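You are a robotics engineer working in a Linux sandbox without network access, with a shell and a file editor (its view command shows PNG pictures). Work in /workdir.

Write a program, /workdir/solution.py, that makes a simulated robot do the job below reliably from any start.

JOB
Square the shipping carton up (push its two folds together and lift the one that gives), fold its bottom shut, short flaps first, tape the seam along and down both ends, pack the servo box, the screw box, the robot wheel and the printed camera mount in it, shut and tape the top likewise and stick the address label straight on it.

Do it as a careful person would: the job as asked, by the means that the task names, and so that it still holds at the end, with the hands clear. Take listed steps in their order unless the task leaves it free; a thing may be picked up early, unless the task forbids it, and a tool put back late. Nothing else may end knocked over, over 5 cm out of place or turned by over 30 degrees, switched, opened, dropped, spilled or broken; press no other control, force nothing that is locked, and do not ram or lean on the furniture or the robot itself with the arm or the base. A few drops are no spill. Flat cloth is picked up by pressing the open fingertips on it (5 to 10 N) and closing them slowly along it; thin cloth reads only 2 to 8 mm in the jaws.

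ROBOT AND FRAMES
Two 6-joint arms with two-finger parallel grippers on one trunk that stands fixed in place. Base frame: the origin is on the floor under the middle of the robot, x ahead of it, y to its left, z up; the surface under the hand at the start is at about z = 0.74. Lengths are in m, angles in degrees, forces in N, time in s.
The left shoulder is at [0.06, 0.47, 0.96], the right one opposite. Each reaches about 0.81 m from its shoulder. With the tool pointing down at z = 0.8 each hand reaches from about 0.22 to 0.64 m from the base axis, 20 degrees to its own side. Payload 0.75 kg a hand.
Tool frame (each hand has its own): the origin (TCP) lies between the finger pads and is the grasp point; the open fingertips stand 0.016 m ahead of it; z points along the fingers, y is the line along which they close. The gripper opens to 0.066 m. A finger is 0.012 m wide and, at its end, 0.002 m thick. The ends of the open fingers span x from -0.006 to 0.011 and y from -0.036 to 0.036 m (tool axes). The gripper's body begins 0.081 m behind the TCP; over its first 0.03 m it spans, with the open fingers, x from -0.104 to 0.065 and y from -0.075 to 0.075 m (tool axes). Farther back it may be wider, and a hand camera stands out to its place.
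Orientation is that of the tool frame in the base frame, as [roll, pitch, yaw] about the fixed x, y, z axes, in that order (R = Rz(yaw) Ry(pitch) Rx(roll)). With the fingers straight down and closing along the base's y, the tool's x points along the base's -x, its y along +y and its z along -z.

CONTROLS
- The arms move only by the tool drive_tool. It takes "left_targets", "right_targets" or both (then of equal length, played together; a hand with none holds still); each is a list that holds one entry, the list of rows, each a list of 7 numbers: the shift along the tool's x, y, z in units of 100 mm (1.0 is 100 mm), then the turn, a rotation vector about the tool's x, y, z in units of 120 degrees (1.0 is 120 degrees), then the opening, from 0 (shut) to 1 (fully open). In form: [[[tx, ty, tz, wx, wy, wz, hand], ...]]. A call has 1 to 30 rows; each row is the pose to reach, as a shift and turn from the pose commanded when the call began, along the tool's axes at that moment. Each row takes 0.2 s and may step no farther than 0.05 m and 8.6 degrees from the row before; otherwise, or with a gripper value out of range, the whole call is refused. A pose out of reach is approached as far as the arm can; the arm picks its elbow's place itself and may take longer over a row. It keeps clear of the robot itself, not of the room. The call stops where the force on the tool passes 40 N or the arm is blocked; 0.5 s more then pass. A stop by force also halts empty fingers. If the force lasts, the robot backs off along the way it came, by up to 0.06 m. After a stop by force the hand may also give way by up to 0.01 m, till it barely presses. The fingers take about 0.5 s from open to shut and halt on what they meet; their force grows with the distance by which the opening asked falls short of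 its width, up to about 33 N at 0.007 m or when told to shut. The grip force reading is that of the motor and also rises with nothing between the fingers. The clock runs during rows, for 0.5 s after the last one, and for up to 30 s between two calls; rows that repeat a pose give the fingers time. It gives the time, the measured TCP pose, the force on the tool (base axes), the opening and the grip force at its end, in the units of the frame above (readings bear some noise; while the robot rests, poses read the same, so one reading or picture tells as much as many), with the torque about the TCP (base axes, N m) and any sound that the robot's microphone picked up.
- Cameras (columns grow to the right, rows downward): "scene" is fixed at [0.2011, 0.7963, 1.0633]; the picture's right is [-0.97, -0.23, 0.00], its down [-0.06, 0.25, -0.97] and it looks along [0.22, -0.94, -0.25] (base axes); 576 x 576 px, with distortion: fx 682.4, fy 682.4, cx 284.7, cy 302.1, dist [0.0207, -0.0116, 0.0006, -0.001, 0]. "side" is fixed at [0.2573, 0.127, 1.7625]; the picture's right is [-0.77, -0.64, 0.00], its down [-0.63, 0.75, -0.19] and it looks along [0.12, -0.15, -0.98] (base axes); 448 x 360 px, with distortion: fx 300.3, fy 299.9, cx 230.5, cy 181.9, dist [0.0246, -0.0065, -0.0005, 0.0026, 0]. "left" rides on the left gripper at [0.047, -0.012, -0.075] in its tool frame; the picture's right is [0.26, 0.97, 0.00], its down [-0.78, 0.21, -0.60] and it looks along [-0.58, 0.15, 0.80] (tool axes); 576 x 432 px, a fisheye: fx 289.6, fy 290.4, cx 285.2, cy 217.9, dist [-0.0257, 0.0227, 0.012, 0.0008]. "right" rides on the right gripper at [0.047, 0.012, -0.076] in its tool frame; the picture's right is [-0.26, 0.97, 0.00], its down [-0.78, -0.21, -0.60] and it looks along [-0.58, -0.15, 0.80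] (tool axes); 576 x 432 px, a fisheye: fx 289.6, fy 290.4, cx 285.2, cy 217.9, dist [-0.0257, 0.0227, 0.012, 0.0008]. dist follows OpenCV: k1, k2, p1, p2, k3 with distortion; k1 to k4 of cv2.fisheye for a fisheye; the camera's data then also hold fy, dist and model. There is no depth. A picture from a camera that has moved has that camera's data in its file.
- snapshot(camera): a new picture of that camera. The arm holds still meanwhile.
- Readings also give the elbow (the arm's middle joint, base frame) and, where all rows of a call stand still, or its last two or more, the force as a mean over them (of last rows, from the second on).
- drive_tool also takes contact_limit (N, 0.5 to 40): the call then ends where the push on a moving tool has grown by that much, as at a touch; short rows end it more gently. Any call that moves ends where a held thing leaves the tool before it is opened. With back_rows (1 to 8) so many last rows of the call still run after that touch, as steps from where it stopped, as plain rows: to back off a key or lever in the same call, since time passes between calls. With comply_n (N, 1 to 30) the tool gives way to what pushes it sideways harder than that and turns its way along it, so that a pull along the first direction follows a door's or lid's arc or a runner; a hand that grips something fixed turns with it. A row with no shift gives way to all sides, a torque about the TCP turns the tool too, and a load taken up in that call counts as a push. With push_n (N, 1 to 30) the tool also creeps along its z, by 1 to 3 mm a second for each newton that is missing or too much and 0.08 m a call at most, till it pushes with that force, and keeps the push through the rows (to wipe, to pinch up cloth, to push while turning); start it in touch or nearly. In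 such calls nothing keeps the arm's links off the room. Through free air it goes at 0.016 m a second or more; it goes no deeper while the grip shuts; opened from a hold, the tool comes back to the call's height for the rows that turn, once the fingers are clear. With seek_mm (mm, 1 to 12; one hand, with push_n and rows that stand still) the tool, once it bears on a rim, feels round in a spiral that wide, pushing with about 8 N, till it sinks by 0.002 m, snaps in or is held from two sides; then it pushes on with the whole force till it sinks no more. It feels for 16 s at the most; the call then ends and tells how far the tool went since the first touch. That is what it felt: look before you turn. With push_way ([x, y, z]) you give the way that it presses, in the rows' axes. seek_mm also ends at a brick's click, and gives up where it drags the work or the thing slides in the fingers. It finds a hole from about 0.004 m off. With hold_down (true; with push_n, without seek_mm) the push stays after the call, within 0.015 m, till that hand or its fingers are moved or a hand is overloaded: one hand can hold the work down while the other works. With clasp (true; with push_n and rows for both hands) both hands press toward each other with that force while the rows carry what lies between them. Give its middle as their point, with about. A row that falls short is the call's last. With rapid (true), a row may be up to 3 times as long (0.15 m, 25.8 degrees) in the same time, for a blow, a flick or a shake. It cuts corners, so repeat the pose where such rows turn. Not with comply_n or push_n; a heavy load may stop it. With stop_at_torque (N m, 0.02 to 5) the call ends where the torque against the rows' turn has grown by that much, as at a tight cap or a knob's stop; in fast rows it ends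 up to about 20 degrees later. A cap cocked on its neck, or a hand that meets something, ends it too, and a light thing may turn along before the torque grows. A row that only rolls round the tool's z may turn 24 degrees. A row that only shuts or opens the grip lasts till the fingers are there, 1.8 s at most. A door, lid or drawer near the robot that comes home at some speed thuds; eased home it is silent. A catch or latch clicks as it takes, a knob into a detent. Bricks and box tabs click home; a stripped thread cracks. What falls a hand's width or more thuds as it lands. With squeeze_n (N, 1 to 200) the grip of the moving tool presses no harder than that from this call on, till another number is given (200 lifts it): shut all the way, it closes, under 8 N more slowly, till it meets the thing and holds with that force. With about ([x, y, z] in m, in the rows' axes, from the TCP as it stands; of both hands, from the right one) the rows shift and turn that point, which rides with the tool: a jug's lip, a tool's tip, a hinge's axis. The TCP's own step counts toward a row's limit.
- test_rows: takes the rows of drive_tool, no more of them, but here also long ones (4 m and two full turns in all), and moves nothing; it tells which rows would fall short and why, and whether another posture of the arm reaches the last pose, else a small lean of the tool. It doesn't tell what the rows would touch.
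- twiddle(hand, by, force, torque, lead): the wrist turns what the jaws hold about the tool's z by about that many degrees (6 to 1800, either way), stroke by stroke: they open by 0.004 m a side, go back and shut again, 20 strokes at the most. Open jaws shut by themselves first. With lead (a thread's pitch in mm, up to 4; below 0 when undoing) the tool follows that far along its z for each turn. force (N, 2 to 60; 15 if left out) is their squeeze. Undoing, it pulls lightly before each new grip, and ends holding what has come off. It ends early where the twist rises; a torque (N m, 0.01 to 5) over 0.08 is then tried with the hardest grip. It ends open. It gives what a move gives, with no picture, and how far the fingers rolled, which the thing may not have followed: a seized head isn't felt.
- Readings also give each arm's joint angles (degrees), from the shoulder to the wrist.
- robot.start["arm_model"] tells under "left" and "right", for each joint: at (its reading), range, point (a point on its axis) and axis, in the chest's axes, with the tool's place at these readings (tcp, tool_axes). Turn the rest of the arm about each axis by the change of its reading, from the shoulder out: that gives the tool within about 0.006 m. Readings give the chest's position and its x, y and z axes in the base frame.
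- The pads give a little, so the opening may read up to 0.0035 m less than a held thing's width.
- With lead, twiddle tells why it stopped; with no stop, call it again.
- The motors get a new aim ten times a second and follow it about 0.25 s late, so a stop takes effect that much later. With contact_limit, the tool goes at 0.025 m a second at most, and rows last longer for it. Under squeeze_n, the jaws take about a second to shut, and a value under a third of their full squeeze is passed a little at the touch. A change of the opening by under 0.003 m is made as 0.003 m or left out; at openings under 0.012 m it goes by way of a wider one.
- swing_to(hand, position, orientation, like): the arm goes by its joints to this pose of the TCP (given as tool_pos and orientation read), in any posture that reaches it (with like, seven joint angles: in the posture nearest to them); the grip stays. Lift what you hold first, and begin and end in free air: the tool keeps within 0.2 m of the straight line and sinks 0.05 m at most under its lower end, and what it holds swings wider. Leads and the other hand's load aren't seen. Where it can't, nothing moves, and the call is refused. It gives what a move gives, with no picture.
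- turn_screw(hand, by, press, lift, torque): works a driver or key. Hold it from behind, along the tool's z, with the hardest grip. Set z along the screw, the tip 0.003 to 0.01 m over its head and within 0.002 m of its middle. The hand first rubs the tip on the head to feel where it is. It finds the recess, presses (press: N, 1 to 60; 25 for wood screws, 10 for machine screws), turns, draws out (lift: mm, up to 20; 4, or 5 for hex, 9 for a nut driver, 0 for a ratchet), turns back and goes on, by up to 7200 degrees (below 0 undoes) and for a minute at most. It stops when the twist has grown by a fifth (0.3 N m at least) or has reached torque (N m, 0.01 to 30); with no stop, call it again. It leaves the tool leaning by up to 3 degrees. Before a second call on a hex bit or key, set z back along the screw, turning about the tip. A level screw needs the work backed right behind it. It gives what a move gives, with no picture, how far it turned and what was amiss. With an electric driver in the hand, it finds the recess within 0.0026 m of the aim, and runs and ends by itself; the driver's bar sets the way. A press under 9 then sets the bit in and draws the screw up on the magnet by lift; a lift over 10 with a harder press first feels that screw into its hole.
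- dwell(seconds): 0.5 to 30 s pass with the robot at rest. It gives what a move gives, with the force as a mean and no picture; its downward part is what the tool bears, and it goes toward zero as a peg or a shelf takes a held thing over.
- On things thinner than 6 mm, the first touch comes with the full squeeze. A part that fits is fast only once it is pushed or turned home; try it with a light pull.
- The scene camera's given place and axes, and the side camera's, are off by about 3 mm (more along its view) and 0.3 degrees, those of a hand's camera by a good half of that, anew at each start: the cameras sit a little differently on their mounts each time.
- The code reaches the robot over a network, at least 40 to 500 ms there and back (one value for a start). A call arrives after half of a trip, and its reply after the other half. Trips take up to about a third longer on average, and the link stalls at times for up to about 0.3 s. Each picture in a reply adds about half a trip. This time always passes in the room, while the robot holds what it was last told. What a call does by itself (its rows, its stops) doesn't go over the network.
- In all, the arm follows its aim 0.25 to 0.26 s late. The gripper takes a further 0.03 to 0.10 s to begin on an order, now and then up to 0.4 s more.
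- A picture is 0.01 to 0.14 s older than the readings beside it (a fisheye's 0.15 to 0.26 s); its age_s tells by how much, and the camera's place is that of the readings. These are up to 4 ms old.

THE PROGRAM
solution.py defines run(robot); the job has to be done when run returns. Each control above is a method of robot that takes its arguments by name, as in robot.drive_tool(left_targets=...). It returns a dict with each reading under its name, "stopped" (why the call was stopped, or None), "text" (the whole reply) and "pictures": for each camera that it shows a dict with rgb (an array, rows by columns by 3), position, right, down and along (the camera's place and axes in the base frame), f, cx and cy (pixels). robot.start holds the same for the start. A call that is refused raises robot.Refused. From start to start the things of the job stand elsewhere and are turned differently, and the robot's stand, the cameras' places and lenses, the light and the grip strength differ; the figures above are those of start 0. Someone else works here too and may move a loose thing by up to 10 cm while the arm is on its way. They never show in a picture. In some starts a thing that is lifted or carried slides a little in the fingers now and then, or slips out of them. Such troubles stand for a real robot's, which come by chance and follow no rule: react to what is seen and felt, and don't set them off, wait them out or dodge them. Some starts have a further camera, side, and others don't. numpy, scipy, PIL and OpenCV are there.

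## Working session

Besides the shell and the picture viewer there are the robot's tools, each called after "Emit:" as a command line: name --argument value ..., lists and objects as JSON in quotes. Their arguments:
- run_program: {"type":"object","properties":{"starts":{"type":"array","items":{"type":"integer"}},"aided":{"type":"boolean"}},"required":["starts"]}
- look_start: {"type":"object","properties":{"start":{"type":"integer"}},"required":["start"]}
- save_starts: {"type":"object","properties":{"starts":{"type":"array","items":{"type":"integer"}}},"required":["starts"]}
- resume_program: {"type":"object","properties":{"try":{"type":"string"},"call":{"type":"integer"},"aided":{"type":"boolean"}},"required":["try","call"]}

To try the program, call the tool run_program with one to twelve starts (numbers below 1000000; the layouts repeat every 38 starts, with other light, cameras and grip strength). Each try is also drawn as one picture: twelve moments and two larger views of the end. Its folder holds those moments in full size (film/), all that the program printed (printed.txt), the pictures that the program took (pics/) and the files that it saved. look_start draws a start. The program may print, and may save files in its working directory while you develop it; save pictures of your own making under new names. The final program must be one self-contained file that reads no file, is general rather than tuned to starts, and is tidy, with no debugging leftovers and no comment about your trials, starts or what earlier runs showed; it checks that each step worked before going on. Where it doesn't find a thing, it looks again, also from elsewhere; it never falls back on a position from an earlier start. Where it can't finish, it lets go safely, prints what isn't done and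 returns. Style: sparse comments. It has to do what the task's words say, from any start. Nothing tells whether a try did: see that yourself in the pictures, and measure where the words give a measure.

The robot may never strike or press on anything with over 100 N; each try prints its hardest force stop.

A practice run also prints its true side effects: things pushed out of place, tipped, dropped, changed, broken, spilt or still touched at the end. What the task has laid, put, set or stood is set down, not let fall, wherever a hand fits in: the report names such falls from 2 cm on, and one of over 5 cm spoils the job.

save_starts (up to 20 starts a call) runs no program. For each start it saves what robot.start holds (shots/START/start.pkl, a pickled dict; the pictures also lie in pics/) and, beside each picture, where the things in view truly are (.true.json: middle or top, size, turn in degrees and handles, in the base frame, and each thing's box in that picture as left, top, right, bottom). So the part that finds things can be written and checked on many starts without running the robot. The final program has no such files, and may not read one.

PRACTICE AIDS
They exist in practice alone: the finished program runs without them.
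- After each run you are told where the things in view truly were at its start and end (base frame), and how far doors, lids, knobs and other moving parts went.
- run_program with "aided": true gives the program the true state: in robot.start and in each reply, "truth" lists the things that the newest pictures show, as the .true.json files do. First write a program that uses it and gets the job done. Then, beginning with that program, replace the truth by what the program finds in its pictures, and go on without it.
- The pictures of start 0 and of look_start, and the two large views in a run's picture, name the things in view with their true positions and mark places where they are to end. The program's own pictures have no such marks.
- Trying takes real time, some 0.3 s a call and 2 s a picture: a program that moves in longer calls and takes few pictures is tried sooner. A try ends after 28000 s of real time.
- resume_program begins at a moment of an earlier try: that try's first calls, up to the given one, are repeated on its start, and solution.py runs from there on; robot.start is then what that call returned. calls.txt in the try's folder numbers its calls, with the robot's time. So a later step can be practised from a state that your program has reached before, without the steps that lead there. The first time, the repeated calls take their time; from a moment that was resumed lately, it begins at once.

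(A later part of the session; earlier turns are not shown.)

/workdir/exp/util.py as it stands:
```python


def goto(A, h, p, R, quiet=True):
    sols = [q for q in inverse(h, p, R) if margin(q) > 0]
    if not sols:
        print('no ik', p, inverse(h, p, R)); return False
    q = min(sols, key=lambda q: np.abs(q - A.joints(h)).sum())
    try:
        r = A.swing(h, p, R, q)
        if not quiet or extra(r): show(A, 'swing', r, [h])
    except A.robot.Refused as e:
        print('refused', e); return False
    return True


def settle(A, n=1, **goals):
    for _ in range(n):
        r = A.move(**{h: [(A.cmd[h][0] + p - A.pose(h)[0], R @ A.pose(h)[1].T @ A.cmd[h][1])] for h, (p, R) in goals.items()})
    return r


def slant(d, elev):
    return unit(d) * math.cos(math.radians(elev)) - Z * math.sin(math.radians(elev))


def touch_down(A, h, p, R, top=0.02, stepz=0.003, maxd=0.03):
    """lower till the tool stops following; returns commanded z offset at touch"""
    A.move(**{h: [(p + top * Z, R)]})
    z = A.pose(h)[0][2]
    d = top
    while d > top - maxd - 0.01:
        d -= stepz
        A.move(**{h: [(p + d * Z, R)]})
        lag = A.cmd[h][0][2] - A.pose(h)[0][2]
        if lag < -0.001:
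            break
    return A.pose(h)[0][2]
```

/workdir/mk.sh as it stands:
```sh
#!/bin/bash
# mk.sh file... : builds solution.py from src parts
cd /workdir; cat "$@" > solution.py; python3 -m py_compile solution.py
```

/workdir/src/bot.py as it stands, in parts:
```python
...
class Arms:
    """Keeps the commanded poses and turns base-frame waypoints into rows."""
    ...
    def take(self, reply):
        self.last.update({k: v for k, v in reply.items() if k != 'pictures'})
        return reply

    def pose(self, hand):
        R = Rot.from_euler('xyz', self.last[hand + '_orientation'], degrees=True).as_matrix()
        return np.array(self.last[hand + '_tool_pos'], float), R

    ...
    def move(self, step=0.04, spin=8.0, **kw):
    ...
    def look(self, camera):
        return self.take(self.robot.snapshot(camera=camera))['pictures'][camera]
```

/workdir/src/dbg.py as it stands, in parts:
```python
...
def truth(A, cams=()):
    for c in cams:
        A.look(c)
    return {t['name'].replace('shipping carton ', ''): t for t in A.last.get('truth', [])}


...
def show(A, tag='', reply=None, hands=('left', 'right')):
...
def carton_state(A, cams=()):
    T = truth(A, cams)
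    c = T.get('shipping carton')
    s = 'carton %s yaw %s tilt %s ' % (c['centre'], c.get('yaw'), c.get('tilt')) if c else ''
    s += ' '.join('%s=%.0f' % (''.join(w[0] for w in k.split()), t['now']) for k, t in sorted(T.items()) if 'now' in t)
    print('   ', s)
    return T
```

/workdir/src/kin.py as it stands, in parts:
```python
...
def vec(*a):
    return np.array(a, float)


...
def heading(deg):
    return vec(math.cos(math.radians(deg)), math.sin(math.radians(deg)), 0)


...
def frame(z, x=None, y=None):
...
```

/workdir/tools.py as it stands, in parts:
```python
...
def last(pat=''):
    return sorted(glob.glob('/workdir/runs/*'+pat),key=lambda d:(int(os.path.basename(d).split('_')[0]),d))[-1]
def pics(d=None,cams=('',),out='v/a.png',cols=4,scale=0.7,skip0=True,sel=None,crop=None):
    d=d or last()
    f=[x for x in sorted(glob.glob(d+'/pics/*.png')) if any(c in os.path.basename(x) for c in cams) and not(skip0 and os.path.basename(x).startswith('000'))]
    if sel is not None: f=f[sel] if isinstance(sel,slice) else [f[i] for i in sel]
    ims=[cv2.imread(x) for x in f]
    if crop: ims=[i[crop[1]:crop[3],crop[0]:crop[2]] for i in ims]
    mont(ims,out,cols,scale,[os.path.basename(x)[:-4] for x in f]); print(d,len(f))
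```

Emit:
run_program --starts '[1]' --aided true

```text
start 1: the program ran to its end; ended at 34 s after 38 calls; force stops 1, the hardest at 40 N; side effects: order is still touched; order back is still touched; order left is still touched; picture: runs/007_start1/film.png
truly, at the start (base frame, m): shipping carton middle [0.392, -0.043, 0.742], turned -77.0 degrees; servo box middle [0.318, 0.176, 0.754], turned -115.0 degrees; shipping carton inside top [0.349, -0.053, 0.818], turned -77.0 degrees; screw box middle [0.414, 0.184, 0.756], turned -37.0 degrees; robot wheel middle [0.418, 0.288, 0.751], turned 68.0 degrees; printed camera mount middle [0.33, 0.297, 0.757], turned 37.0 degrees; address label middle [0.592, 0.253, 0.815], turned -87.0 degrees; shipping carton left bottom flap middle [0.303, -0.032, 0.748], turned to 0.0 degrees (shut 90.0, open 0.0); shipping carton front bottom flap middle [0.305, -0.062, 0.742], turned to 0.0 degrees (shut 90.0, open 0.0); shipping carton left wall middle [0.385, -0.013, 0.748], turned to 2.0 degrees (shut 90.0, open 0.0); shipping carton back bottom flap middle [0.339, -0.208, 0.751], turned to 0.0 degrees (shut 90.0, open 0.0); shipping carton back wall middle [0.425, -0.189, 0.751], turned to 178.0 degrees (shut 90.0, open 0.0); shipping carton right bottom flap middle [0.349, -0.237, 0.744], turned to -0.0 degrees (shut 90.0, open 0.0); shipping carton left top flap middle [0.468, 0.005, 0.748], turned to 0.0 degrees (shut 90.0, open 0.0); shipping carton front top flap middle [0.479, -0.023, 0.742], turned to 0.0 degrees (shut 90.0, open 0.0); shipping carton back top flap middle [0.512, -0.169, 0.751], turned to 0.0 degrees (shut 90.0, open 0.0)
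truly, at the end (base frame, m): shipping carton middle [0.407, -0.055, 0.742], turned -78.0 degrees; servo box middle [0.318, 0.176, 0.754], turned -115.0 degrees; shipping carton inside top [0.363, -0.064, 0.819], turned -78.0 degrees; screw box middle [0.414, 0.184, 0.756], turned -37.0 degrees; robot wheel middle [0.418, 0.288, 0.751], turned 68.0 degrees; printed camera mount middle [0.33, 0.297, 0.757], turned 37.0 degrees; address label middle [0.592, 0.253, 0.815], turned -87.0 degrees; shipping carton left wall middle [0.398, -0.015, 0.782], turned to 29.4 degrees (shut 90.0, open 0.0); shipping carton right wall middle [0.442, -0.222, 0.779], turned to 29.4 degrees (shut 90.0, open 0.0); shipping carton back wall middle [0.434, -0.183, 0.819], turned to 150.6 degrees (shut 90.0, open 0.0); shipping carton left top flap middle [0.481, 0.003, 0.782], turned to 0.0 degrees (shut 90.0, open 0.0); shipping carton right bottom flap middle [0.359, -0.24, 0.779], turned to -0.0 degrees (shut 90.0, open 0.0); shipping carton left bottom flap middle [0.315, -0.033, 0.782], turned to 0.0 degrees (shut 90.0, open 0.0); shipping carton back bottom flap middle [0.347, -0.201, 0.819], turned to 0.0 degrees (shut 90.0, open 0.0); shipping carton front top flap middle [0.494, -0.036, 0.742], turned to 0.0 degrees (shut 90.0, open 0.0); shipping carton back top flap middle [0.521, -0.164, 0.819], turned to 0.0 degrees (shut 90.0, open 0.0)
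truly, parts that move: shipping carton left bottom flap turns from 90 (shut) to 0 (open) degrees: 0 at the start, 0 to 0 on the way, 0 at the end; shipping carton front bottom flap turns from 90 (shut) to 0 (open) degrees: 0 at the start, 0 to 0 on the way, 0 at the end; shipping carton left wall turns from 90 (shut) to 0 (open) degrees: 2 at the start, 2 to 29.4 on the way, 29.4 at the end; shipping carton back bottom flap turns from 90 (shut) to 0 (open) degrees: 0 at the start, 0 to 0 on the way, 0 at the end; shipping carton back wall turns from 90 (shut) to 0 (open) degrees: 178 at the start, 150.6 to 178 on the way, 150.6 at the end; shipping carton right bottom flap turns from 90 (shut) to 0 (open) degrees: -0 at the start, -0 to -0 on the way, -0 at the end; shipping carton left top flap turns from 90 (shut) to 0 (open) degrees: 0 at the start, 0 to 0 on the way, 0 at the end; shipping carton front top flap turns from 90 (shut) to 0 (open) degrees: 0 at the start, 0 to 0 on the way, 0 at the end
9.1 -18.6   1.6] dR=1.3 F=[-12.4  23.3  17. ] gap=0.0000 q=[ 45.7  39.8 101.6  63.   18.9   3.1]
   r p=[ 0.4566 -0.3099  0.762 ] lag=[-12.3  40.3   7. ] dR=4.4 F=[  1.6 -15.3  -2.1] gap=0.0000 q=[ 18.1  34.1 101.9  12.1  44.4   1.7]
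   stops so far: 1, the hardest at 40 N
    carton [0.405, -0.054, 0.742] yaw -78.0 tilt 0 bbf=0 btf=0 bw=177 ftf=0 lbf=0 ltf=0 lw=3 rbf=-0
[th 6] t=29.3
   l p=[0.3826 0.0574 0.7521] lag=[ -9.5 -18.4   2. ] dR=1.3 F=[-11.7  21.9  16.3] gap=0.0000 q=[ 45.7  39.8 101.5  63.   18.9   3.1]
   r p=[ 0.4553 -0.31    0.7668] lag=[-11.1  41.   10. ] dR=4.5 F=[  6.5 -12.7  -6.1] gap=0.0000 q=[ 18.1  33.4 101.9  12.   45.5   2. ]
   stops so far: 1, the hardest at 40 N
    carton [0.405, -0.054, 0.742] yaw -79.0 tilt 0 bbf=0 btf=0 bw=176 ftf=0 lbf=0 ltf=0 lw=4 rbf=-0
[th 10] t=30.4
   l p=[0.3828 0.0572 0.7521] lag=[ -9.7 -18.2   2. ] dR=1.3 F=[-11.7  21.5  14.8] gap=0.0000 q=[ 45.7  39.8 101.5  63.   18.9   3.1]
   r p=[ 0.4543 -0.3089  0.7768] lag=[-10.4  41.3  10.3] dR=4.8 F=[  4.6 -12.9  -5. ] gap=0.0000 q=[ 18.2  32.1 101.9  11.7  46.9   2.8]
   stops so far: 1, the hardest at 40 N
    carton [0.405, -0.055, 0.742] yaw -79.0 tilt 0 bbf=0 btf=0 bw=172 ftf=0 lbf=0 ltf=0 lw=8 rbf=-0
[th 15] t=31.4
   l p=[0.3829 0.0571 0.7521] lag=[ -9.8 -18.1   2. ] dR=1.3 F=[-9.8 20.6 14.8] gap=0.0000 q=[ 45.7  39.8 101.4  63.   18.9   3.2]
   r p=[ 0.454  -0.3066  0.7898] lag=[-10.8  41.8  10.1] dR=4.7 F=[  1.9 -13.7  -4.2] gap=0.0000 q=[ 18.6  30.6 101.5  11.2  48.9   3.7]
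   stops so far: 1, the hardest at 40 N
    carton [0.405, -0.055, 0.742] yaw -79.0 tilt 0 bbf=0 btf=0 bw=167 ftf=0 lbf=0 ltf=0 lw=13 rbf=-0
[th 20] t=32.5
   l p=[0.3831 0.0569 0.752 ] lag=[-10.  -17.9   2.1] dR=1.3 F=[-11.4  20.6  14.4] gap=0.0000 q=[ 45.7  39.9 101.4  63.   18.9   3.2]
   r p=[ 0.454  -0.3024  0.8031] lag=[-11.7  41.4   9.3] dR=4.8 F=[  2.5 -13.6  -3.4] gap=0.0000 q=[ 19.1  29.1 100.9  10.8  50.7   4.9]
   stops so far: 1, the hardest at 40 N
    carton [0.406, -0.055, 0.742] yaw -78.0 tilt 0 bbf=0 btf=0 bw=161 ftf=0 lbf=0 ltf=0 lw=19 rbf=-0
[th 30] t=33.7
   l p=[0.3833 0.057  0.7513] lag=[-10.2 -18.    2.8] dR=1.4 F=[-8.4 17.1 12.1] gap=0.0000 q=[ 45.7  40.  101.3  62.8  18.9   3.5]
   r p=[ 0.4541 -0.2908  0.8286] lag=[-14.3  40.6   7.5] dR=4.3 F=[  2.4 -12.8  -0.2] gap=0.0000 q=[20.7 26.5 99.3 10.1 54.2  6.9]
   stops so far: 1, the hardest at 40 N
    carton [0.407, -0.055, 0.742] yaw -78.0 tilt 0 bbf=0 btf=0 bw=151 ftf=0 lbf=0 ltf=0 lw=29 rbf=-0 rw=29
```

```bash
cd /workdir; head -50 runs/007_start1/printed.txt | cut -c1-260; python3 -c "
from tools import *
pics(cols=4,scale=0.85)"
```

```text
[swing] t=3.3
   l p=[0.3632 0.084  0.8113] lag=[-0.3 -1.1  1.8] dR=0.4 F=[ 1.8 -0.4  3.5] gap=0.0000 q=[ 44.5  27.5 110.7  58.7  21.5   5.4]
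[swing] t=4.9
   r p=[ 0.453  -0.3143  0.8138] lag=[1.5 0.6 2. ] dR=0.7 F=[2.5 1.  2.9] gap=0.0000 q=[ 17.1  26.9 102.4  12.4  51.3  -3.6]
touch -0.0020064327086238842 0.0013430759518047175
[in 0.000] t=20.6
   l p=[0.3607 0.0859 0.751 ] lag=[ 2.2 -3.   3.1] dR=0.8 F=[-5.5  7.  11.1] gap=0.0000 q=[ 44.6  36.3 110.7  80.9  18.5 -17.7]
   r p=[ 0.453  -0.3149  0.7574] lag=[1.5 1.2 3.7] dR=0.7 F=[-0.6 -1.1  7.3] gap=0.0000 q=[ 16.9  34.1 103.3  14.4  43.4  -6.5]
    carton [0.392, -0.043, 0.742] yaw -77.0 tilt 0 bbf=0 btf=0 bw=178 ftf=0 lbf=0 ltf=0 lw=2 rbf=-0
[in 0.010] t=21.8
   l p=[0.3637 0.0802 0.7533] lag=[0. 0. 0.] dR=0.0 F=[ 2.4 -2.3 -0.3] gap=0.0000 q=[ 44.9  36.5 109.3  77.9  18.4 -13.7]
   r p=[ 0.4525 -0.3142  0.7578] lag=[0. 0. 0.] dR=0.0 F=[-1.2  0.9  0.3] gap=0.0000 q=[ 17.1  34.1 103.3  14.2  43.5  -5.2]
   stops so far: 1, the hardest at 40 N | stopped in row 1 (left hand): the force on the tool passed its limit at 40 N (the readings are from after the stop); the commanded pose is now the measured one
    carton [0.392, -0.043, 0.742] yaw -77.0 tilt 0 bbf=0 btf=0 bw=178 ftf=0 lbf=0 ltf=0 lw=2 rbf=-0
[in 0.020] t=22.8
   l p=[0.3666 0.0694 0.7526] lag=[ 0.8 -6.   1.5] dR=0.5 F=[-6.5  6.6  4.8] gap=0.0000 q=[ 45.7  37.7 106.5  72.2  18.5  -7. ]
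   r p=[ 0.4487 -0.298   0.7595] lag=[1.3 3.8 1.6] dR=0.2 F=[-4.8 -2.5  0.1] gap=0.0000 q=[ 19.4  34.  102.8  13.9  43.7  -2.5]
   stops so far: 1, the hardest at 40 N
    carton [0.392, -0.043, 0.742] yaw -77.0 tilt 0 bbf=0 btf=0 bw=178 ftf=0 lbf=0 ltf=0 lw=2 rbf=-0
[in 0.025] t=23.7
   l p=[0.37   0.067  0.7525] lag=[-1.4 -8.5  1.6] dR=0.7 F=[-7.6 10.5  7.4] gap=0.0000 q=[ 45.7  38.1 105.6  70.2  18.5  -4.6]
   r p=[ 0.4502 -0.3002  0.7599] lag=[-1.3 10.9  1.2] dR=1.0 F=[-5.1 -5.3  0.8] gap=0.0000 q=[ 19.1  34.  102.7  13.6  43.7  -1.7]
   stops so far: 1, the hardest at 40 N
    carton [0.395, -0.045, 0.742] yaw -77.0 tilt 0 bbf=0 btf=0 bw=178 ftf=0 lbf=0 ltf=0 lw=2 rbf=-0
[in 0.030] t=24.5
   l p=[0.3733 0.0646 0.7526] lag=[ -3.6 -11.    1.5] dR=0.8 F=[-10.4  13.9  11. ] gap=0.0000 q=[ 45.7  38.5 104.5  68.3  18.5  -2.6]
   r p=[ 0.4518 -0.3029  0.76  ] lag=[-4.1 18.5  1.1] dR=1.8 F=[-3.  -8.1  1.1] gap=0.0000 q=[ 18.9  34.  102.6  13.2  43.7  -0.9]
   stops so far: 1, the hardest at 40 N
    carton [0.398, -0.047, 0.742] yaw -78.0 tilt 0 bbf=0 btf=0 bw=178 ftf=0 lbf=0 ltf=0 lw=2 rbf=-0
[in 0.035] t=25.4
   l p=[0.3758 0.0629 0.7527] lag=[ -5.  -14.1   1.4] dR=1.1 F=[-10.6  16.2  11.1] gap=0.0000 q=[ 45.7  38.8 103.7  66.3  18.6  -0.4]
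   r p=[ 0.4539 -0.3043  0.7606] lag=[-7.3 24.7  0.5] dR=2.5 F=[ -4.4 -11.3   1.5] gap=0.0000 q=[ 18.7  34.  102.4  12.9  43.7  -0.2]
   stops so far: 1, the hardest at 40 N
    carton [0.4, -0.049, 0.742] yaw -78.0 tilt 0 bbf=0 btf=0 bw=178 ftf=0 lbf=0 ltf=0 lw=2 rbf=-0
[in 0.040] t=26.2
   l p=[0.3787 0.0606 0.7526] lag=[ -6.8 -16.7   1.5] dR=1.2 F=[-12.5  21.   14.1] gap=0.0000 q=[ 45.7  39.2 102.7  64.5  18.7   1.5]
   r p=[ 0.4558 -0.3065  0.7612] lag=[-10.3  31.8  -0.1] dR=3.3 F=[ -4.6 -14.5   3.2] gap=0.0000 q=[ 18.4  34.  102.2  12.5  43.7   0.6]
   stops so far: 1, the hardest at 40 N
    carton [0.403, -0.051, 0.742] yaw -78.0 tilt 0 bbf=0 btf=0 bw=178 ftf=0 lbf=0 ltf=0 lw=2 rbf=-0
[in 0.045] t=27.0
   l p=[0.3817 0.0581 0.7525] lag=[ -8.6 -19.1   1.6] dR=1.3 F=[-14.5  25.6  18.8] gap=0.0000 q=[ 45.7  39.7 101.7  63.1  18.9   3. ]
   r p=[ 0.458  -0.309   0.7616] lag=[-13.6  39.2  -0.5] dR=4.2 F=[ -4.5 -17.1   3. ] gap=0.0000 q=[ 18.1  34.1 102.   12.2  43.7   1.4]
   stops so far: 1, the hardest at 40 N
    carton [0.406, -0.053, 0.742] yaw -78.0 tilt 0 bbf=0 btf=0 bw=177 ftf=0 lbf=0 ltf=0 lw=3 rbf=-0
    carton [0.406, -0.054, 0.742] yaw -78.0 tilt 0 bbf=0 btf=0 bw=177 ftf=0 lbf=0 ltf=0 lw=3 rbf=-0
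[th 3] t=28.5
   l p=[0.3822 0.0576 0.7525] lag=[ -9.1 -18.6   1.6] dR=1.3 F=[-12.4  23.3  17. ] gap=0.0000 q=[ 45.7  39.8 101.6  63.   18.9   3.1]
   r p=[ 0.4566 -0.3099  0.762 ] lag=[-12.3  40.3   7. ] dR=4.4 F=[  1.6 -15.3  -2.1] gap=0.0000 q=[ 18.1  34.1 101.9  12.1  44.4   1.7]
   stops so far: 1, the hardest at 40 N
    carton [0.405, -0.054, 0.742] yaw -78.0 tilt 0 bbf=0 btf=0 bw=177 ftf=0 lbf=0 ltf=0 lw=3 rbf=-0
/workdir/runs/007_start1 4
```

View /workdir/v/a.png

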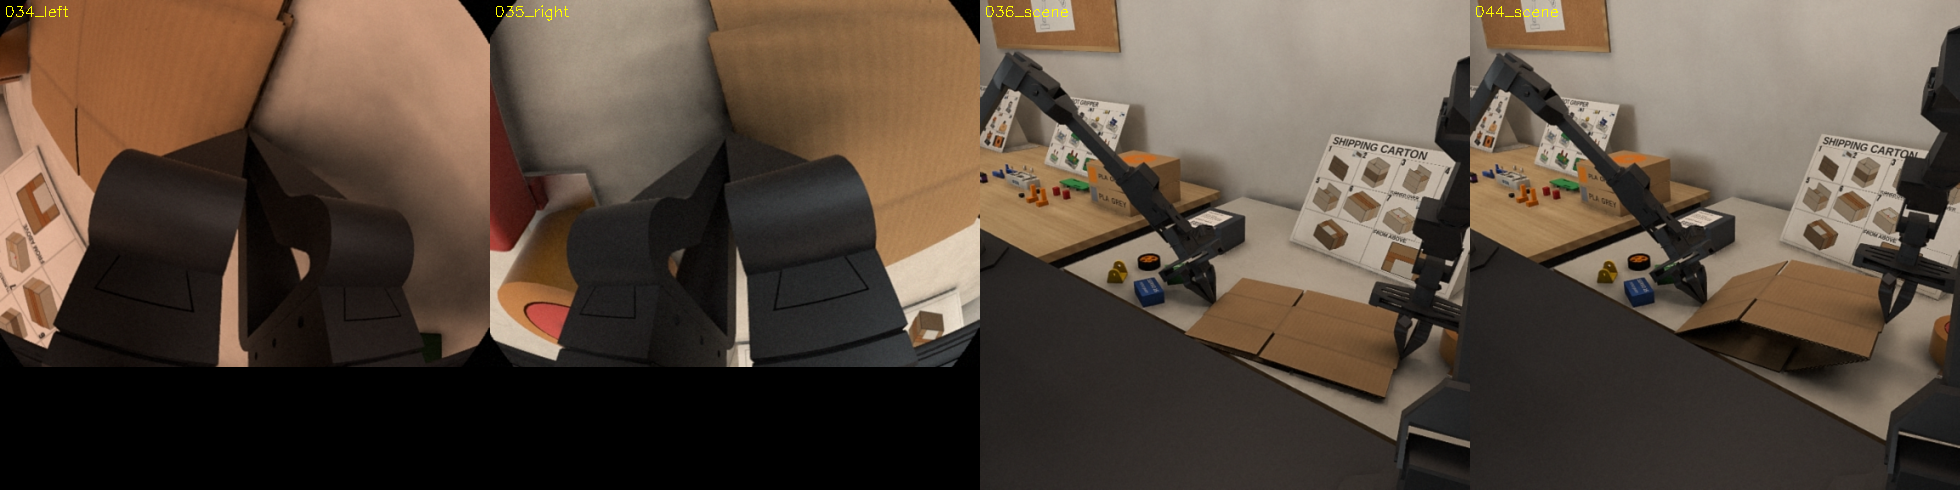

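```bash
cd /workdir
cat >> src/dbg.py <<'EOF'


import json as _json, os as _os, glob as _glob
_plain_take, _plain_init = Arms.take, Arms.__init__
_LOG = []


def _log_state(A):
    with open('cmds.jsonl', 'a') as f:
        f.write(_json.dumps({'t': A.last['time_s'], 'cmd': {h: [c[0].tolist(), c[1].tolist(), c[2]] for h, c in A.cmd.items()}}) + '\n')


def _wrap(name):
    plain = getattr(Arms, name)

    def f(self, *a, **k):
        r = plain(self, *a, **k)
        _log_state(self)
        return r
    setattr(Arms, name, f)


_wrap('drive'); _wrap('swing')


def resume_cmd(A, name):
    best = None
    for l in open('/workdir/runs/%s/cmds.jsonl' % name):
        j = _json.loads(l)
        if j['t'] <= A.last['time_s'] + 0.05:
            best = j
    A.cmd = {h: (np.array(c[0]), np.array(c[1]), c[2]) for h, c in best['cmd'].items()}
    _log_state(A)
EOF
cat > exp/e4.py <<'EOF'


def run(robot):
    A = Arms(robot)
    print(_os.getcwd(), _os.path.exists('/workdir/runs'))
    T = truth(A)
    c = np.array(T['shipping carton']['centre']); c[2] = 0.74
    u = heading(T['shipping carton']['yaw']); w = np.cross(Z, u)
    A.move(left=[(None, None, 0)], right=[(None, None, 0)])
    RL = frame(slant(u, 48), x=-w)
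    RR = frame(slant(-u, 80), x=-w)
    tipL = c - 0.120 * u; tipR = c + 0.275 * u
    pL = tipL - RL[:, 2] * 0.016; pR = tipR - RR[:, 2] * 0.016
    goto(A, 'left', pL + 0.06 * Z, RL, False); goto(A, 'right', pR + 0.06 * Z, RR, False)
    pL[2] += 0.003; pR[2] += 0.006
    A.move(left=[(pL,)], right=[(pR,)], step=0.01)
    d = 0.04
    r = A.move(left=[(pL + 0.03 * u,)], right=[(pR - d * u,)], step=0.004); show(A, 'in', r)
    carton_state(A)
    def arc(th, d):
        t = math.radians(th)
        return pR - d * u + 0.15 * (math.cos(t) - 1) * u + 0.15 * math.sin(t) * Z
    for th, d in ((5, 0.045), (10, 0.045), (20, 0.04), (30, 0.035), (45, 0.03), (60, 0.03)):
        r = A.move(right=[(arc(th, d),)], step=0.01); show(A, 'th %d' % th, r, ['right'])
        carton_state(A)
    for top in (60, 75, 90, 100):
        r = A.move(right=[(arc(top, 0.03),)], step=0.01); show(A, 'th %d' % top, r)
        carton_state(A, ['scene'])
        r = A.move(right=[(arc(t, 0.025),) for t in (top - 10, top - 20, top - 30, top - 40, top - 50)], step=0.01)
        carton_state(A)
        A.take(robot.dwell(seconds=3))
        carton_state(A, ['scene'])
        r = A.move(right=[(arc(t, 0.03),) for t in (top - 40, top - 30, top - 20, top - 10)], step=0.01)
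EOF
./mk.sh src/kin.py src/bot.py src/cam.py src/dbg.py exp/util.py exp/e4.py
```

```text
(no output)
```

Emit:
run_program --starts '[1]' --aided true

```text
start 1: the program ran to its end; ended at 68 s after 35 calls; force stops 0; side effects: order servo is still touched; picture: runs/008_start1/film.png
truly, at the start (base frame, m): shipping carton middle [0.392, -0.043, 0.742], turned -77.0 degrees; servo box middle [0.318, 0.176, 0.754], turned -115.0 degrees; shipping carton inside top [0.349, -0.053, 0.818], turned -77.0 degrees; screw box middle [0.414, 0.184, 0.756], turned -37.0 degrees; robot wheel middle [0.418, 0.288, 0.751], turned 68.0 degrees; printed camera mount middle [0.33, 0.297, 0.757], turned 37.0 degrees; address label middle [0.592, 0.253, 0.815], turned -87.0 degrees; shipping carton left bottom flap middle [0.303, -0.032, 0.748], turned to 0.0 degrees (shut 90.0, open 0.0); shipping carton front bottom flap middle [0.305, -0.062, 0.742], turned to 0.0 degrees (shut 90.0, open 0.0); shipping carton left wall middle [0.385, -0.013, 0.748], turned to 2.0 degrees (shut 90.0, open 0.0); shipping carton back bottom flap middle [0.339, -0.208, 0.751], turned to 0.0 degrees (shut 90.0, open 0.0); shipping carton back wall middle [0.425, -0.189, 0.751], turned to 178.0 degrees (shut 90.0, open 0.0); shipping carton right bottom flap middle [0.349, -0.237, 0.744], turned to -0.0 degrees (shut 90.0, open 0.0); shipping carton left top flap middle [0.468, 0.005, 0.748], turned to 0.0 degrees (shut 90.0, open 0.0); shipping carton front top flap middle [0.479, -0.023, 0.742], turned to 0.0 degrees (shut 90.0, open 0.0); shipping carton back top flap middle [0.512, -0.169, 0.751], turned to 0.0 degrees (shut 90.0, open 0.0)
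truly, at the end (base frame, m): shipping carton middle [0.388, -0.018, 0.742], turned -79.0 degrees; servo box middle [0.334, 0.142, 0.754], turned -115.0 degrees; shipping carton inside top [0.345, -0.026, 0.818], turned -79.0 degrees; screw box middle [0.414, 0.184, 0.756], turned -37.0 degrees; robot wheel middle [0.418, 0.288, 0.751], turned 68.0 degrees; printed camera mount middle [0.33, 0.297, 0.757], turned 37.0 degrees; address label middle [0.592, 0.253, 0.815], turned -87.0 degrees; shipping carton left wall middle [0.382, 0.012, 0.748], turned to 2.0 degrees (shut 90.0, open 0.0); shipping carton left top flap middle [0.466, 0.028, 0.748], turned to 0.0 degrees (shut 90.0, open 0.0); shipping carton left bottom flap middle [0.299, -0.004, 0.748], turned to 0.0 degrees (shut 90.0, open 0.0); shipping carton front top flap middle [0.475, 0.0, 0.742], turned to 0.0 degrees (shut 90.0, open 0.0); shipping carton front bottom flap middle [0.301, -0.035, 0.742], turned to 0.0 degrees (shut 90.0, open 0.0); shipping carton back wall middle [0.417, -0.165, 0.751], turned to 178.0 degrees (shut 90.0, open 0.0); shipping carton back bottom flap middle [0.33, -0.182, 0.751], turned to 0.0 degrees (shut 90.0, open 0.0); shipping carton back top flap middle [0.504, -0.147, 0.751], turned to 0.0 degrees (shut 90.0, open 0.0); shipping carton right bottom flap middle [0.34, -0.211, 0.744], turned to -0.0 degrees (shut 90.0, open 0.0)
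truly, parts that move: shipping carton left bottom flap turns from 90 (shut) to 0 (open) degrees: 0 at the start, 0 to 0 on the way, 0 at the end; shipping carton front bottom flap turns from 90 (shut) to 0 (open) degrees: 0 at the start, 0 to 0 on the way, 0 at the end; shipping carton left wall turns from 90 (shut) to 0 (open) degrees: 2 at the start, 2 to 2 on the way, 2 at the end; shipping carton back bottom flap turns from 90 (shut) to 0 (open) degrees: 0 at the start, 0 to 0 on the way, 0 at the end; shipping carton back wall turns from 90 (shut) to 0 (open) degrees: 178 at the start, 178 to 178 on the way, 178 at the end; shipping carton right bottom flap turns from 90 (shut) to 0 (open) degrees: -0 at the start, -0 to -0 on the way, -0 at the end; shipping carton left top flap turns from 90 (shut) to 0 (open) degrees: 0 at the start, 0 to 0 on the way, 0 at the end; shipping carton front top flap turns from 90 (shut) to 0 (open) degrees: 0 at the start, 0 to 0 on the way, 0 at the end
4 17.8] dR=2.5 F=[ 0.9  0.6 -6.1] gap=0.0000 q=[30.5 24.  93.7 10.8 62.3 12.8]
    carton [0.388, -0.018, 0.742] yaw -79.0 tilt 0 bbf=0 btf=0 bw=178 fbf=0 ftf=0 lbf=0 ltf=0 lw=2 rbf=-0
[th 60] t=18.2
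   l p=[0.3787 0.0581 0.7625] lag=[-9.4 -3.  -7.6] dR=1.4 F=[-2.5  6.9 19.8] gap=0.0000 q=[ 44.6  38.3 108.  102.3  20.9 -38.4]
   r p=[ 0.4258 -0.2157  0.8742] lag=[ 5.1  4.3 17.5] dR=2.4 F=[ 1.6  0.9 -5.9] gap=0.0000 q=[30.5 23.9 93.6 10.8 62.3 12.8]
    carton [0.388, -0.018, 0.742] yaw -79.0 tilt 0 bbf=0 btf=0 bw=178 fbf=0 ftf=0 lbf=0 ltf=0 lw=2 rbf=-0
    carton [0.388, -0.018, 0.742] yaw -79.0 tilt 0 btf=0 bw=178 fbf=0 ftf=0 lbf=0 ltf=0 lw=2 rbf=-0
    carton [0.388, -0.018, 0.742] yaw -79.0 tilt 0 btf=0 bw=178 fbf=0 ftf=0 lbf=0 ltf=0 lw=2 rbf=-0
[th 75] t=31.1
   l p=[0.378  0.0567 0.7628] lag=[-8.7 -1.6 -7.9] dR=1.5 F=[-1.2  3.2 16.9] gap=0.0000 q=[ 44.7  38.4 107.7 102.3  20.9 -38.4]
   r p=[ 0.4195 -0.1796  0.8959] lag=[ 3.2  3.5 10.7] dR=1.5 F=[-5.8 -2.8 -1.5] gap=0.0000 q=[34.9 24.1 88.8 10.3 65.2 18. ]
    carton [0.388, -0.018, 0.742] yaw -79.0 tilt 0 bbf=0 btf=0 bw=178 fbf=0 ftf=0 lbf=0 ltf=0 lw=2 rbf=-0
    carton [0.388, -0.018, 0.742] yaw -79.0 tilt 0 btf=0 bw=178 fbf=0 ftf=0 lbf=0 ltf=0 lw=2 rbf=-0
    carton [0.388, -0.018, 0.742] yaw -79.0 tilt 0 btf=0 bw=178 fbf=0 ftf=0 lbf=0 ltf=0 lw=2 rbf=-0
[th 90] t=44.2
   l p=[0.3775 0.0557 0.763 ] lag=[-8.2 -0.6 -8.1] dR=1.4 F=[ 0.1  2.2 18.2] gap=0.0000 q=[ 44.9  38.4 107.7 102.3  21.  -38.4]
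   r p=[ 0.4102 -0.1412  0.905 ] lag=[3.8 2.9 6.8] dR=1.1 F=[-7.5 -6.4 -0.9] gap=0.0000 q=[39.4 26.1 83.7  9.9 67.1 23. ]
    carton [0.388, -0.018, 0.742] yaw -79.0 tilt 0 bbf=0 btf=0 bw=178 fbf=0 ftf=0 lbf=0 ltf=0 lw=2 rbf=-0
    carton [0.388, -0.018, 0.742] yaw -79.0 tilt 0 bbf=0 btf=0 bw=178 fbf=0 ftf=0 lbf=0 ltf=0 lw=2 rbf=-0
    carton [0.388, -0.018, 0.742] yaw -79.0 tilt 0 bbf=0 btf=0 bw=178 fbf=0 ftf=0 lbf=0 ltf=0 lw=2 rbf=-0
[th 100] t=57.0
   l p=[0.3771 0.055  0.7632] lag=[-7.8  0.1 -8.3] dR=1.4 F=[-0.6  2.2 16.3] gap=0.0000 q=[ 44.9  38.4 107.6 102.3  21.  -38.4]
   r p=[ 0.4053 -0.1168  0.9022] lag=[2.8 3.9 7.3] dR=1.0 F=[-7.4 -6.5 -0.7] gap=0.0000 q=[42.1 28.5 80.1  9.6 67.8 25.9]
    carton [0.388, -0.018, 0.742] yaw -79.0 tilt 0 bbf=0 btf=0 bw=178 fbf=0 ftf=0 lbf=0 ltf=0 lw=2 rbf=-0
    carton [0.388, -0.018, 0.742] yaw -79.0 tilt 0 bbf=0 btf=0 bw=178 fbf=0 ftf=0 lbf=0 ltf=0 lw=2 rbf=-0
    carton [0.388, -0.018, 0.742] yaw -79.0 tilt 0 bbf=0 btf=0 bw=178 fbf=0 ftf=0 lbf=0 ltf=0 lw=2 rbf=-0
```

```bash
cd /workdir; d=$(ls -d runs/* | tail -1); ls $d; cut -c1-200 $d/printed.txt | head -48; python3 -c "
from tools import *
pics(cols=4,scale=0.8)"
```

```text
calls.txt
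cmds.jsonl
film
film.png
pics
printed.txt
solution.py
/workdir/runs/008_start1 True
[swing] t=3.8
   l p=[0.363  0.0857 0.8102] lag=[-0.4 -1.3  1.7] dR=0.4 F=[ 1.7 -0.2  3.1] gap=0.0000 q=[ 42.8  27.8 114.9  87.5  22.4 -24.3]
[swing] t=5.4
   r p=[ 0.4532 -0.3146  0.8136] lag=[1.3 0.9 2.2] dR=0.5 F=[1.2 1.1 4.1] gap=0.0000 q=[ 17.   26.9 102.4  12.6  51.3  -3.9]
[in] t=9.9
   l p=[0.3794 0.062  0.7623] lag=[-10.1  -6.9  -7.4] dR=1.6 F=[-8.6 12.8 24. ] gap=0.0000 q=[ 44.2  38.1 108.4 102.4  21.  -37.6]
   r p=[ 0.4465 -0.2913  0.7578] lag=[-1.  16.6  4. ] dR=2.0 F=[-6.  -8.1  7.3] gap=0.0000 q=[ 20.3  34.3 102.7  14.   43.5  -1.2]
    carton [0.39, -0.036, 0.742] yaw -77.0 tilt 0 bbf=0 btf=0 bw=178 ftf=0 lbf=0 ltf=0 lw=2 rbf=-0
[th 5] t=10.9
   r p=[ 0.4358 -0.2752  0.7586] lag=[ 8.4  5.9 16.2] dR=2.3 F=[ 0.  -0.8 -5.3] gap=0.0000 q=[ 22.8  34.3 102.5  14.   44.6   0.1]
    carton [0.388, -0.018, 0.742] yaw -79.0 tilt 0 bbf=0 btf=0 bw=178 fbf=0 ftf=0 lbf=0 ltf=0 lw=2 rbf=-0
[th 10] t=12.0
   r p=[ 0.4357 -0.2731  0.7717] lag=[ 8.2  5.5 16.1] dR=2.3 F=[ 2.2  1.5 -6.5] gap=0.0000 q=[ 23.   32.6 102.3  13.7  46.4   0.9]
    carton [0.388, -0.018, 0.742] yaw -79.0 tilt 0 bbf=0 btf=0 bw=178 fbf=0 ftf=0 lbf=0 ltf=0 lw=2 rbf=-0
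[th 20] t=13.3
   r p=[ 0.4362 -0.2715  0.7959] lag=[ 7.3  5.6 17.2] dR=2.4 F=[-0.3 -0.4 -6.4] gap=0.0000 q=[ 23.2  29.8 101.6  12.9  49.9   2.2]
    carton [0.388, -0.018, 0.742] yaw -79.0 tilt 0 bbf=0 btf=0 bw=178 fbf=0 ftf=0 lbf=0 ltf=0 lw=2 rbf=-0
[th 30] t=14.5
   r p=[ 0.4348 -0.2646  0.8195] lag=[ 7.3  4.6 17.3] dR=2.4 F=[ 0.7 -0.3 -6. ] gap=0.0000 q=[ 24.1  27.2 100.4  12.3  53.4   4.1]
    carton [0.388, -0.018, 0.742] yaw -79.0 tilt 0 bbf=0 btf=0 bw=178 fbf=0 ftf=0 lbf=0 ltf=0 lw=2 rbf=-0
[th 45] t=15.9
   r p=[ 0.432  -0.2462  0.8499] lag=[ 5.9  4.6 17.9] dR=2.5 F=[ 1.6  0.6 -5.1] gap=0.0000 q=[26.6 24.8 97.6 11.5 58.2  7.8]
    carton [0.388, -0.018, 0.742] yaw -79.0 tilt 0 bbf=0 btf=0 bw=178 fbf=0 ftf=0 lbf=0 ltf=0 lw=2 rbf=-0
[th 60] t=17.4
   r p=[ 0.4256 -0.2158  0.8739] lag=[ 5.3  4.4 17.8] dR=2.5 F=[ 0.9  0.6 -6.1] gap=0.0000 q=[30.5 24.  93.7 10.8 62.3 12.8]
    carton [0.388, -0.018, 0.742] yaw -79.0 tilt 0 bbf=0 btf=0 bw=178 fbf=0 ftf=0 lbf=0 ltf=0 lw=2 rbf=-0
[th 60] t=18.2
   l p=[0.3787 0.0581 0.7625] lag=[-9.4 -3.  -7.6] dR=1.4 F=[-2.5  6.9 19.8] gap=0.0000 q=[ 44.6  38.3 108.  102.3  20.9 -38.4]
   r p=[ 0.4258 -0.2157  0.8742] lag=[ 5.1  4.3 17.5] dR=2.4 F=[ 1.6  0.9 -5.9] gap=0.0000 q=[30.5 23.9 93.6 10.8 62.3 12.8]
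    carton [0.388, -0.018, 0.742] yaw -79.0 tilt 0 bbf=0 btf=0 bw=178 fbf=0 ftf=0 lbf=0 ltf=0 lw=2 rbf=-0
    carton [0.388, -0.018, 0.742] yaw -79.0 tilt 0 btf=0 bw=178 fbf=0 ftf=0 lbf=0 ltf=0 lw=2 rbf=-0
    carton [0.388, -0.018, 0.742] yaw -79.0 tilt 0 btf=0 bw=178 fbf=0 ftf=0 lbf=0 ltf=0 lw=2 rbf=-0
[th 75] t=31.1
   l p=[0.378  0.0567 0.7628] lag=[-8.7 -1.6 -7.9] dR=1.5 F=[-1.2  3.2 16.9] gap=0.0000 q=[ 44.7  38.4 107.7 102.3  20.9 -38.4]
   r p=[ 0.4195 -0.1796  0.8959] lag=[ 3.2  3.5 10.7] dR=1.5 F=[-5.8 -2.8 -1.5] gap=0.0000 q=[34.9 24.1 88.8 10.3 65.2 18. ]
    carton [0.388, -0.018, 0.742] yaw -79.0 tilt 0 bbf=0 btf=0 bw=178 fbf=0 ftf=0 lbf=0 ltf=0 lw=2 rbf=-0
    carton [0.388, -0.018, 0.742] yaw -79.0 tilt 0 btf=0 bw=178 fbf=0 ftf=0 lbf=0 ltf=0 lw=2 rbf=-0
    carton [0.388, -0.018, 0.742] yaw -79.0 tilt 0 btf=0 bw=178 fbf=0 ftf=0 lbf=0 ltf=0 lw=2 rbf=-0
[th 90] t=44.2
   l p=[0.3775 0.0557 0.763 ] lag=[-8.2 -0.6 -8.1] dR=1.4 F=[ 0.1  2.2 18.2] gap=0.0000 q=[ 44.9  38.4 107.7 102.3  21.  -38.4]
   r p=[ 0.4102 -0.1412  0.905 ] lag=[3.8 2.9 6.8] dR=1.1 F=[-7.5 -6.4 -0.9] gap=0.0000 q=[39.4 26.1 83.7  9.9 67.1 23. ]
    carton [0.388, -0.018, 0.742] yaw -79.0 tilt 0 bbf=0 btf=0 bw=178 fbf=0 ftf=0 lbf=0 ltf=0 lw=2 rbf=-0
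    carton [0.388, -0.018, 0.742] yaw -79.0 tilt 0 bbf=0 btf=0 bw=178 fbf=0 ftf=0 lbf=0 ltf=0 lw=2 rbf=-0
    carton [0.388, -0.018, 0.742] yaw -79.0 tilt 0 bbf=0 btf=0 bw=178 fbf=0 ftf=0 lbf=0 ltf=0 lw=2 rbf=-0
[th 100] t=57.0
   l p=[0.3771 0.055  0.7632] lag=[-7.8  0.1 -8.3] dR=1.4 F=[-0.6  2.2 16.3] gap=0.0000 q=[ 44.9  38.4 107.6 102.3  21.  -38.4]
   r p=[ 0.4053 -0.1168  0.9022] lag=[2.8 3.9 7.3] dR=1.0 F=[-7.4 -6.5 -0.7] gap=0.0000 q=[42.1 28.5 80.1  9.6 67.8 25.9]
/workdir/runs/008_start1 8
```

View /workdir/v/a.png

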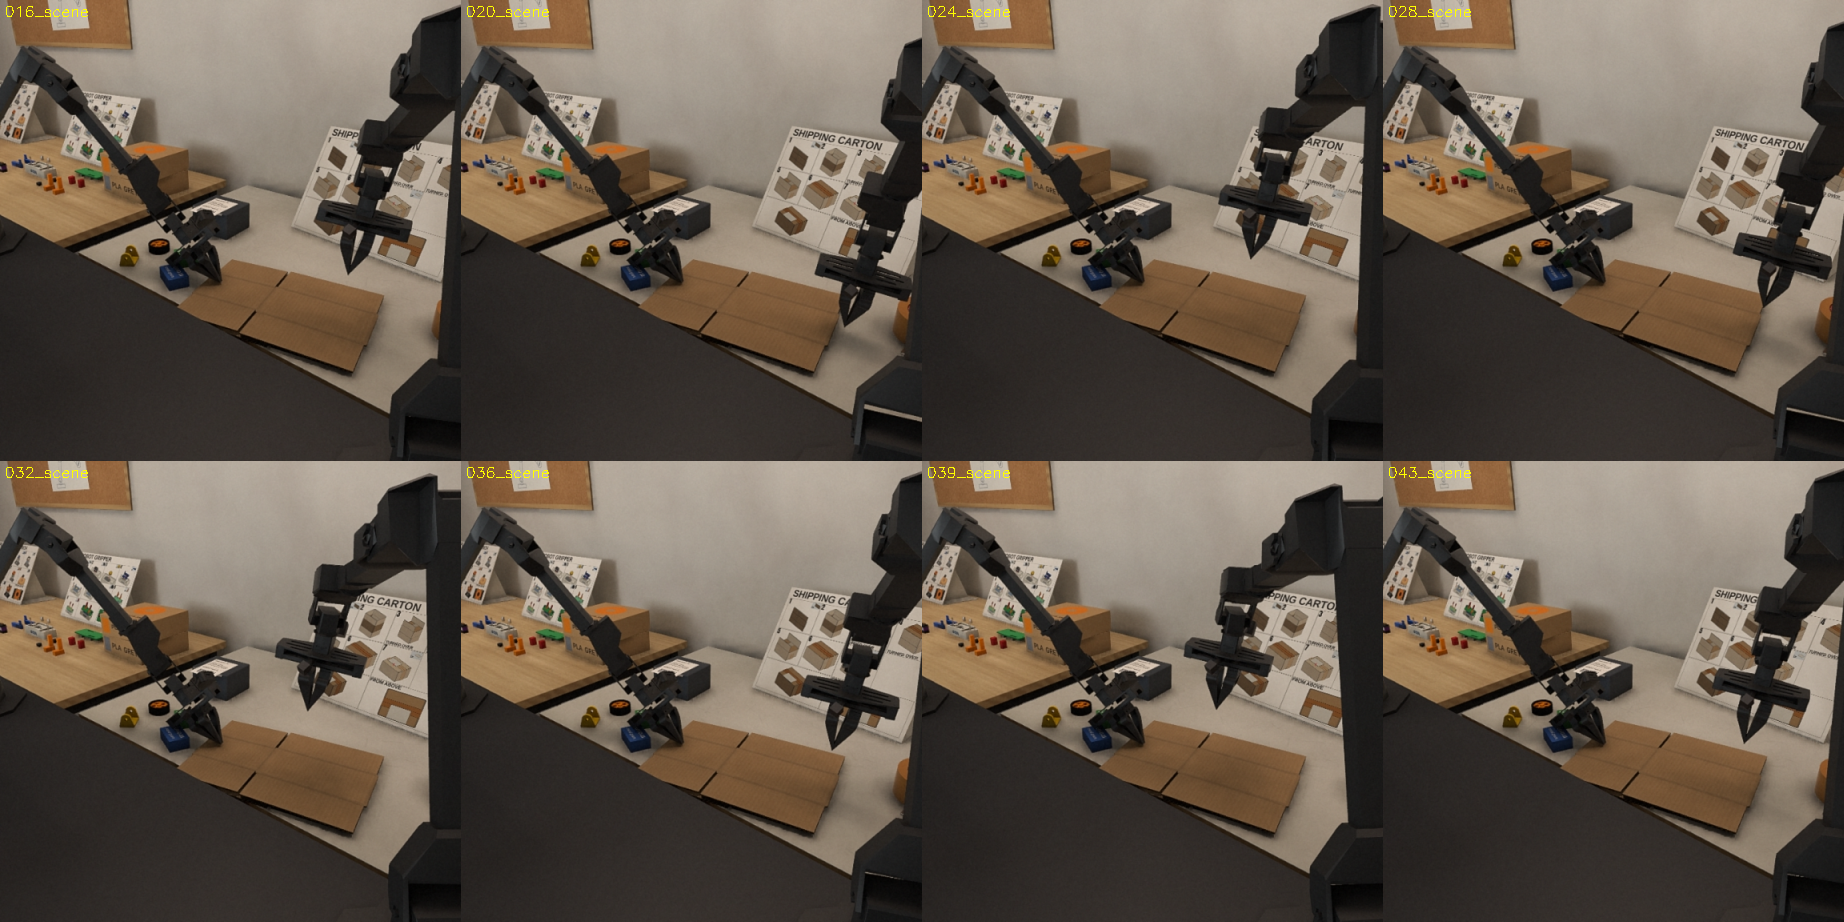

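```bash
cd /workdir
cat > exp/e5.py <<'EOF'


def run(robot):
    A = Arms(robot)
    u = heading(-77); w = np.cross(Z, u)
    RL = frame(slant(u, 55), x=-w)
    RR = frame(slant(-u, 80), x=-w)
    A.cmd['left'] = (A.pose('left')[0] + vec(-10.2, -18, 2.8) / 1000, RL, 0)
    A.cmd['right'] = (A.pose('right')[0] + vec(-14.3, 40.6, 7.5) / 1000, RR, 0)
    p30 = A.pose('right')[0] + 0.007 * Z
    def off(th):
        t = math.radians(th)
        return 0.15 * (math.cos(t) - 1) * u + 0.15 * math.sin(t) * Z
    def arc(th, d):
        return p30 - off(29) + off(th) - d * u
    A.move(left=[(A.pose('left')[0] + 0.002 * Z,)], right=[(arc(35, 0.012),)], step=0.01); carton_state(A)
    for top in (55, 75, 90):
        r = A.move(right=[(arc(t, 0.008),) for t in range(max(35, top - 30), top + 1, 5)], step=0.02); show(A, 'th %d' % top, r, ['right'])
        carton_state(A, ['scene'])
        r = A.move(right=[(arc(t, 0.0),) for t in (top - 10, top - 20, top - 30, max(25, top - 40))], step=0.02)
        carton_state(A)
        A.take(robot.dwell(seconds=3))
        carton_state(A)
    A.look('scene')
EOF
./mk.sh src/kin.py src/bot.py src/cam.py src/dbg.py exp/util.py exp/e5.py
```

```text
(no output)
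```

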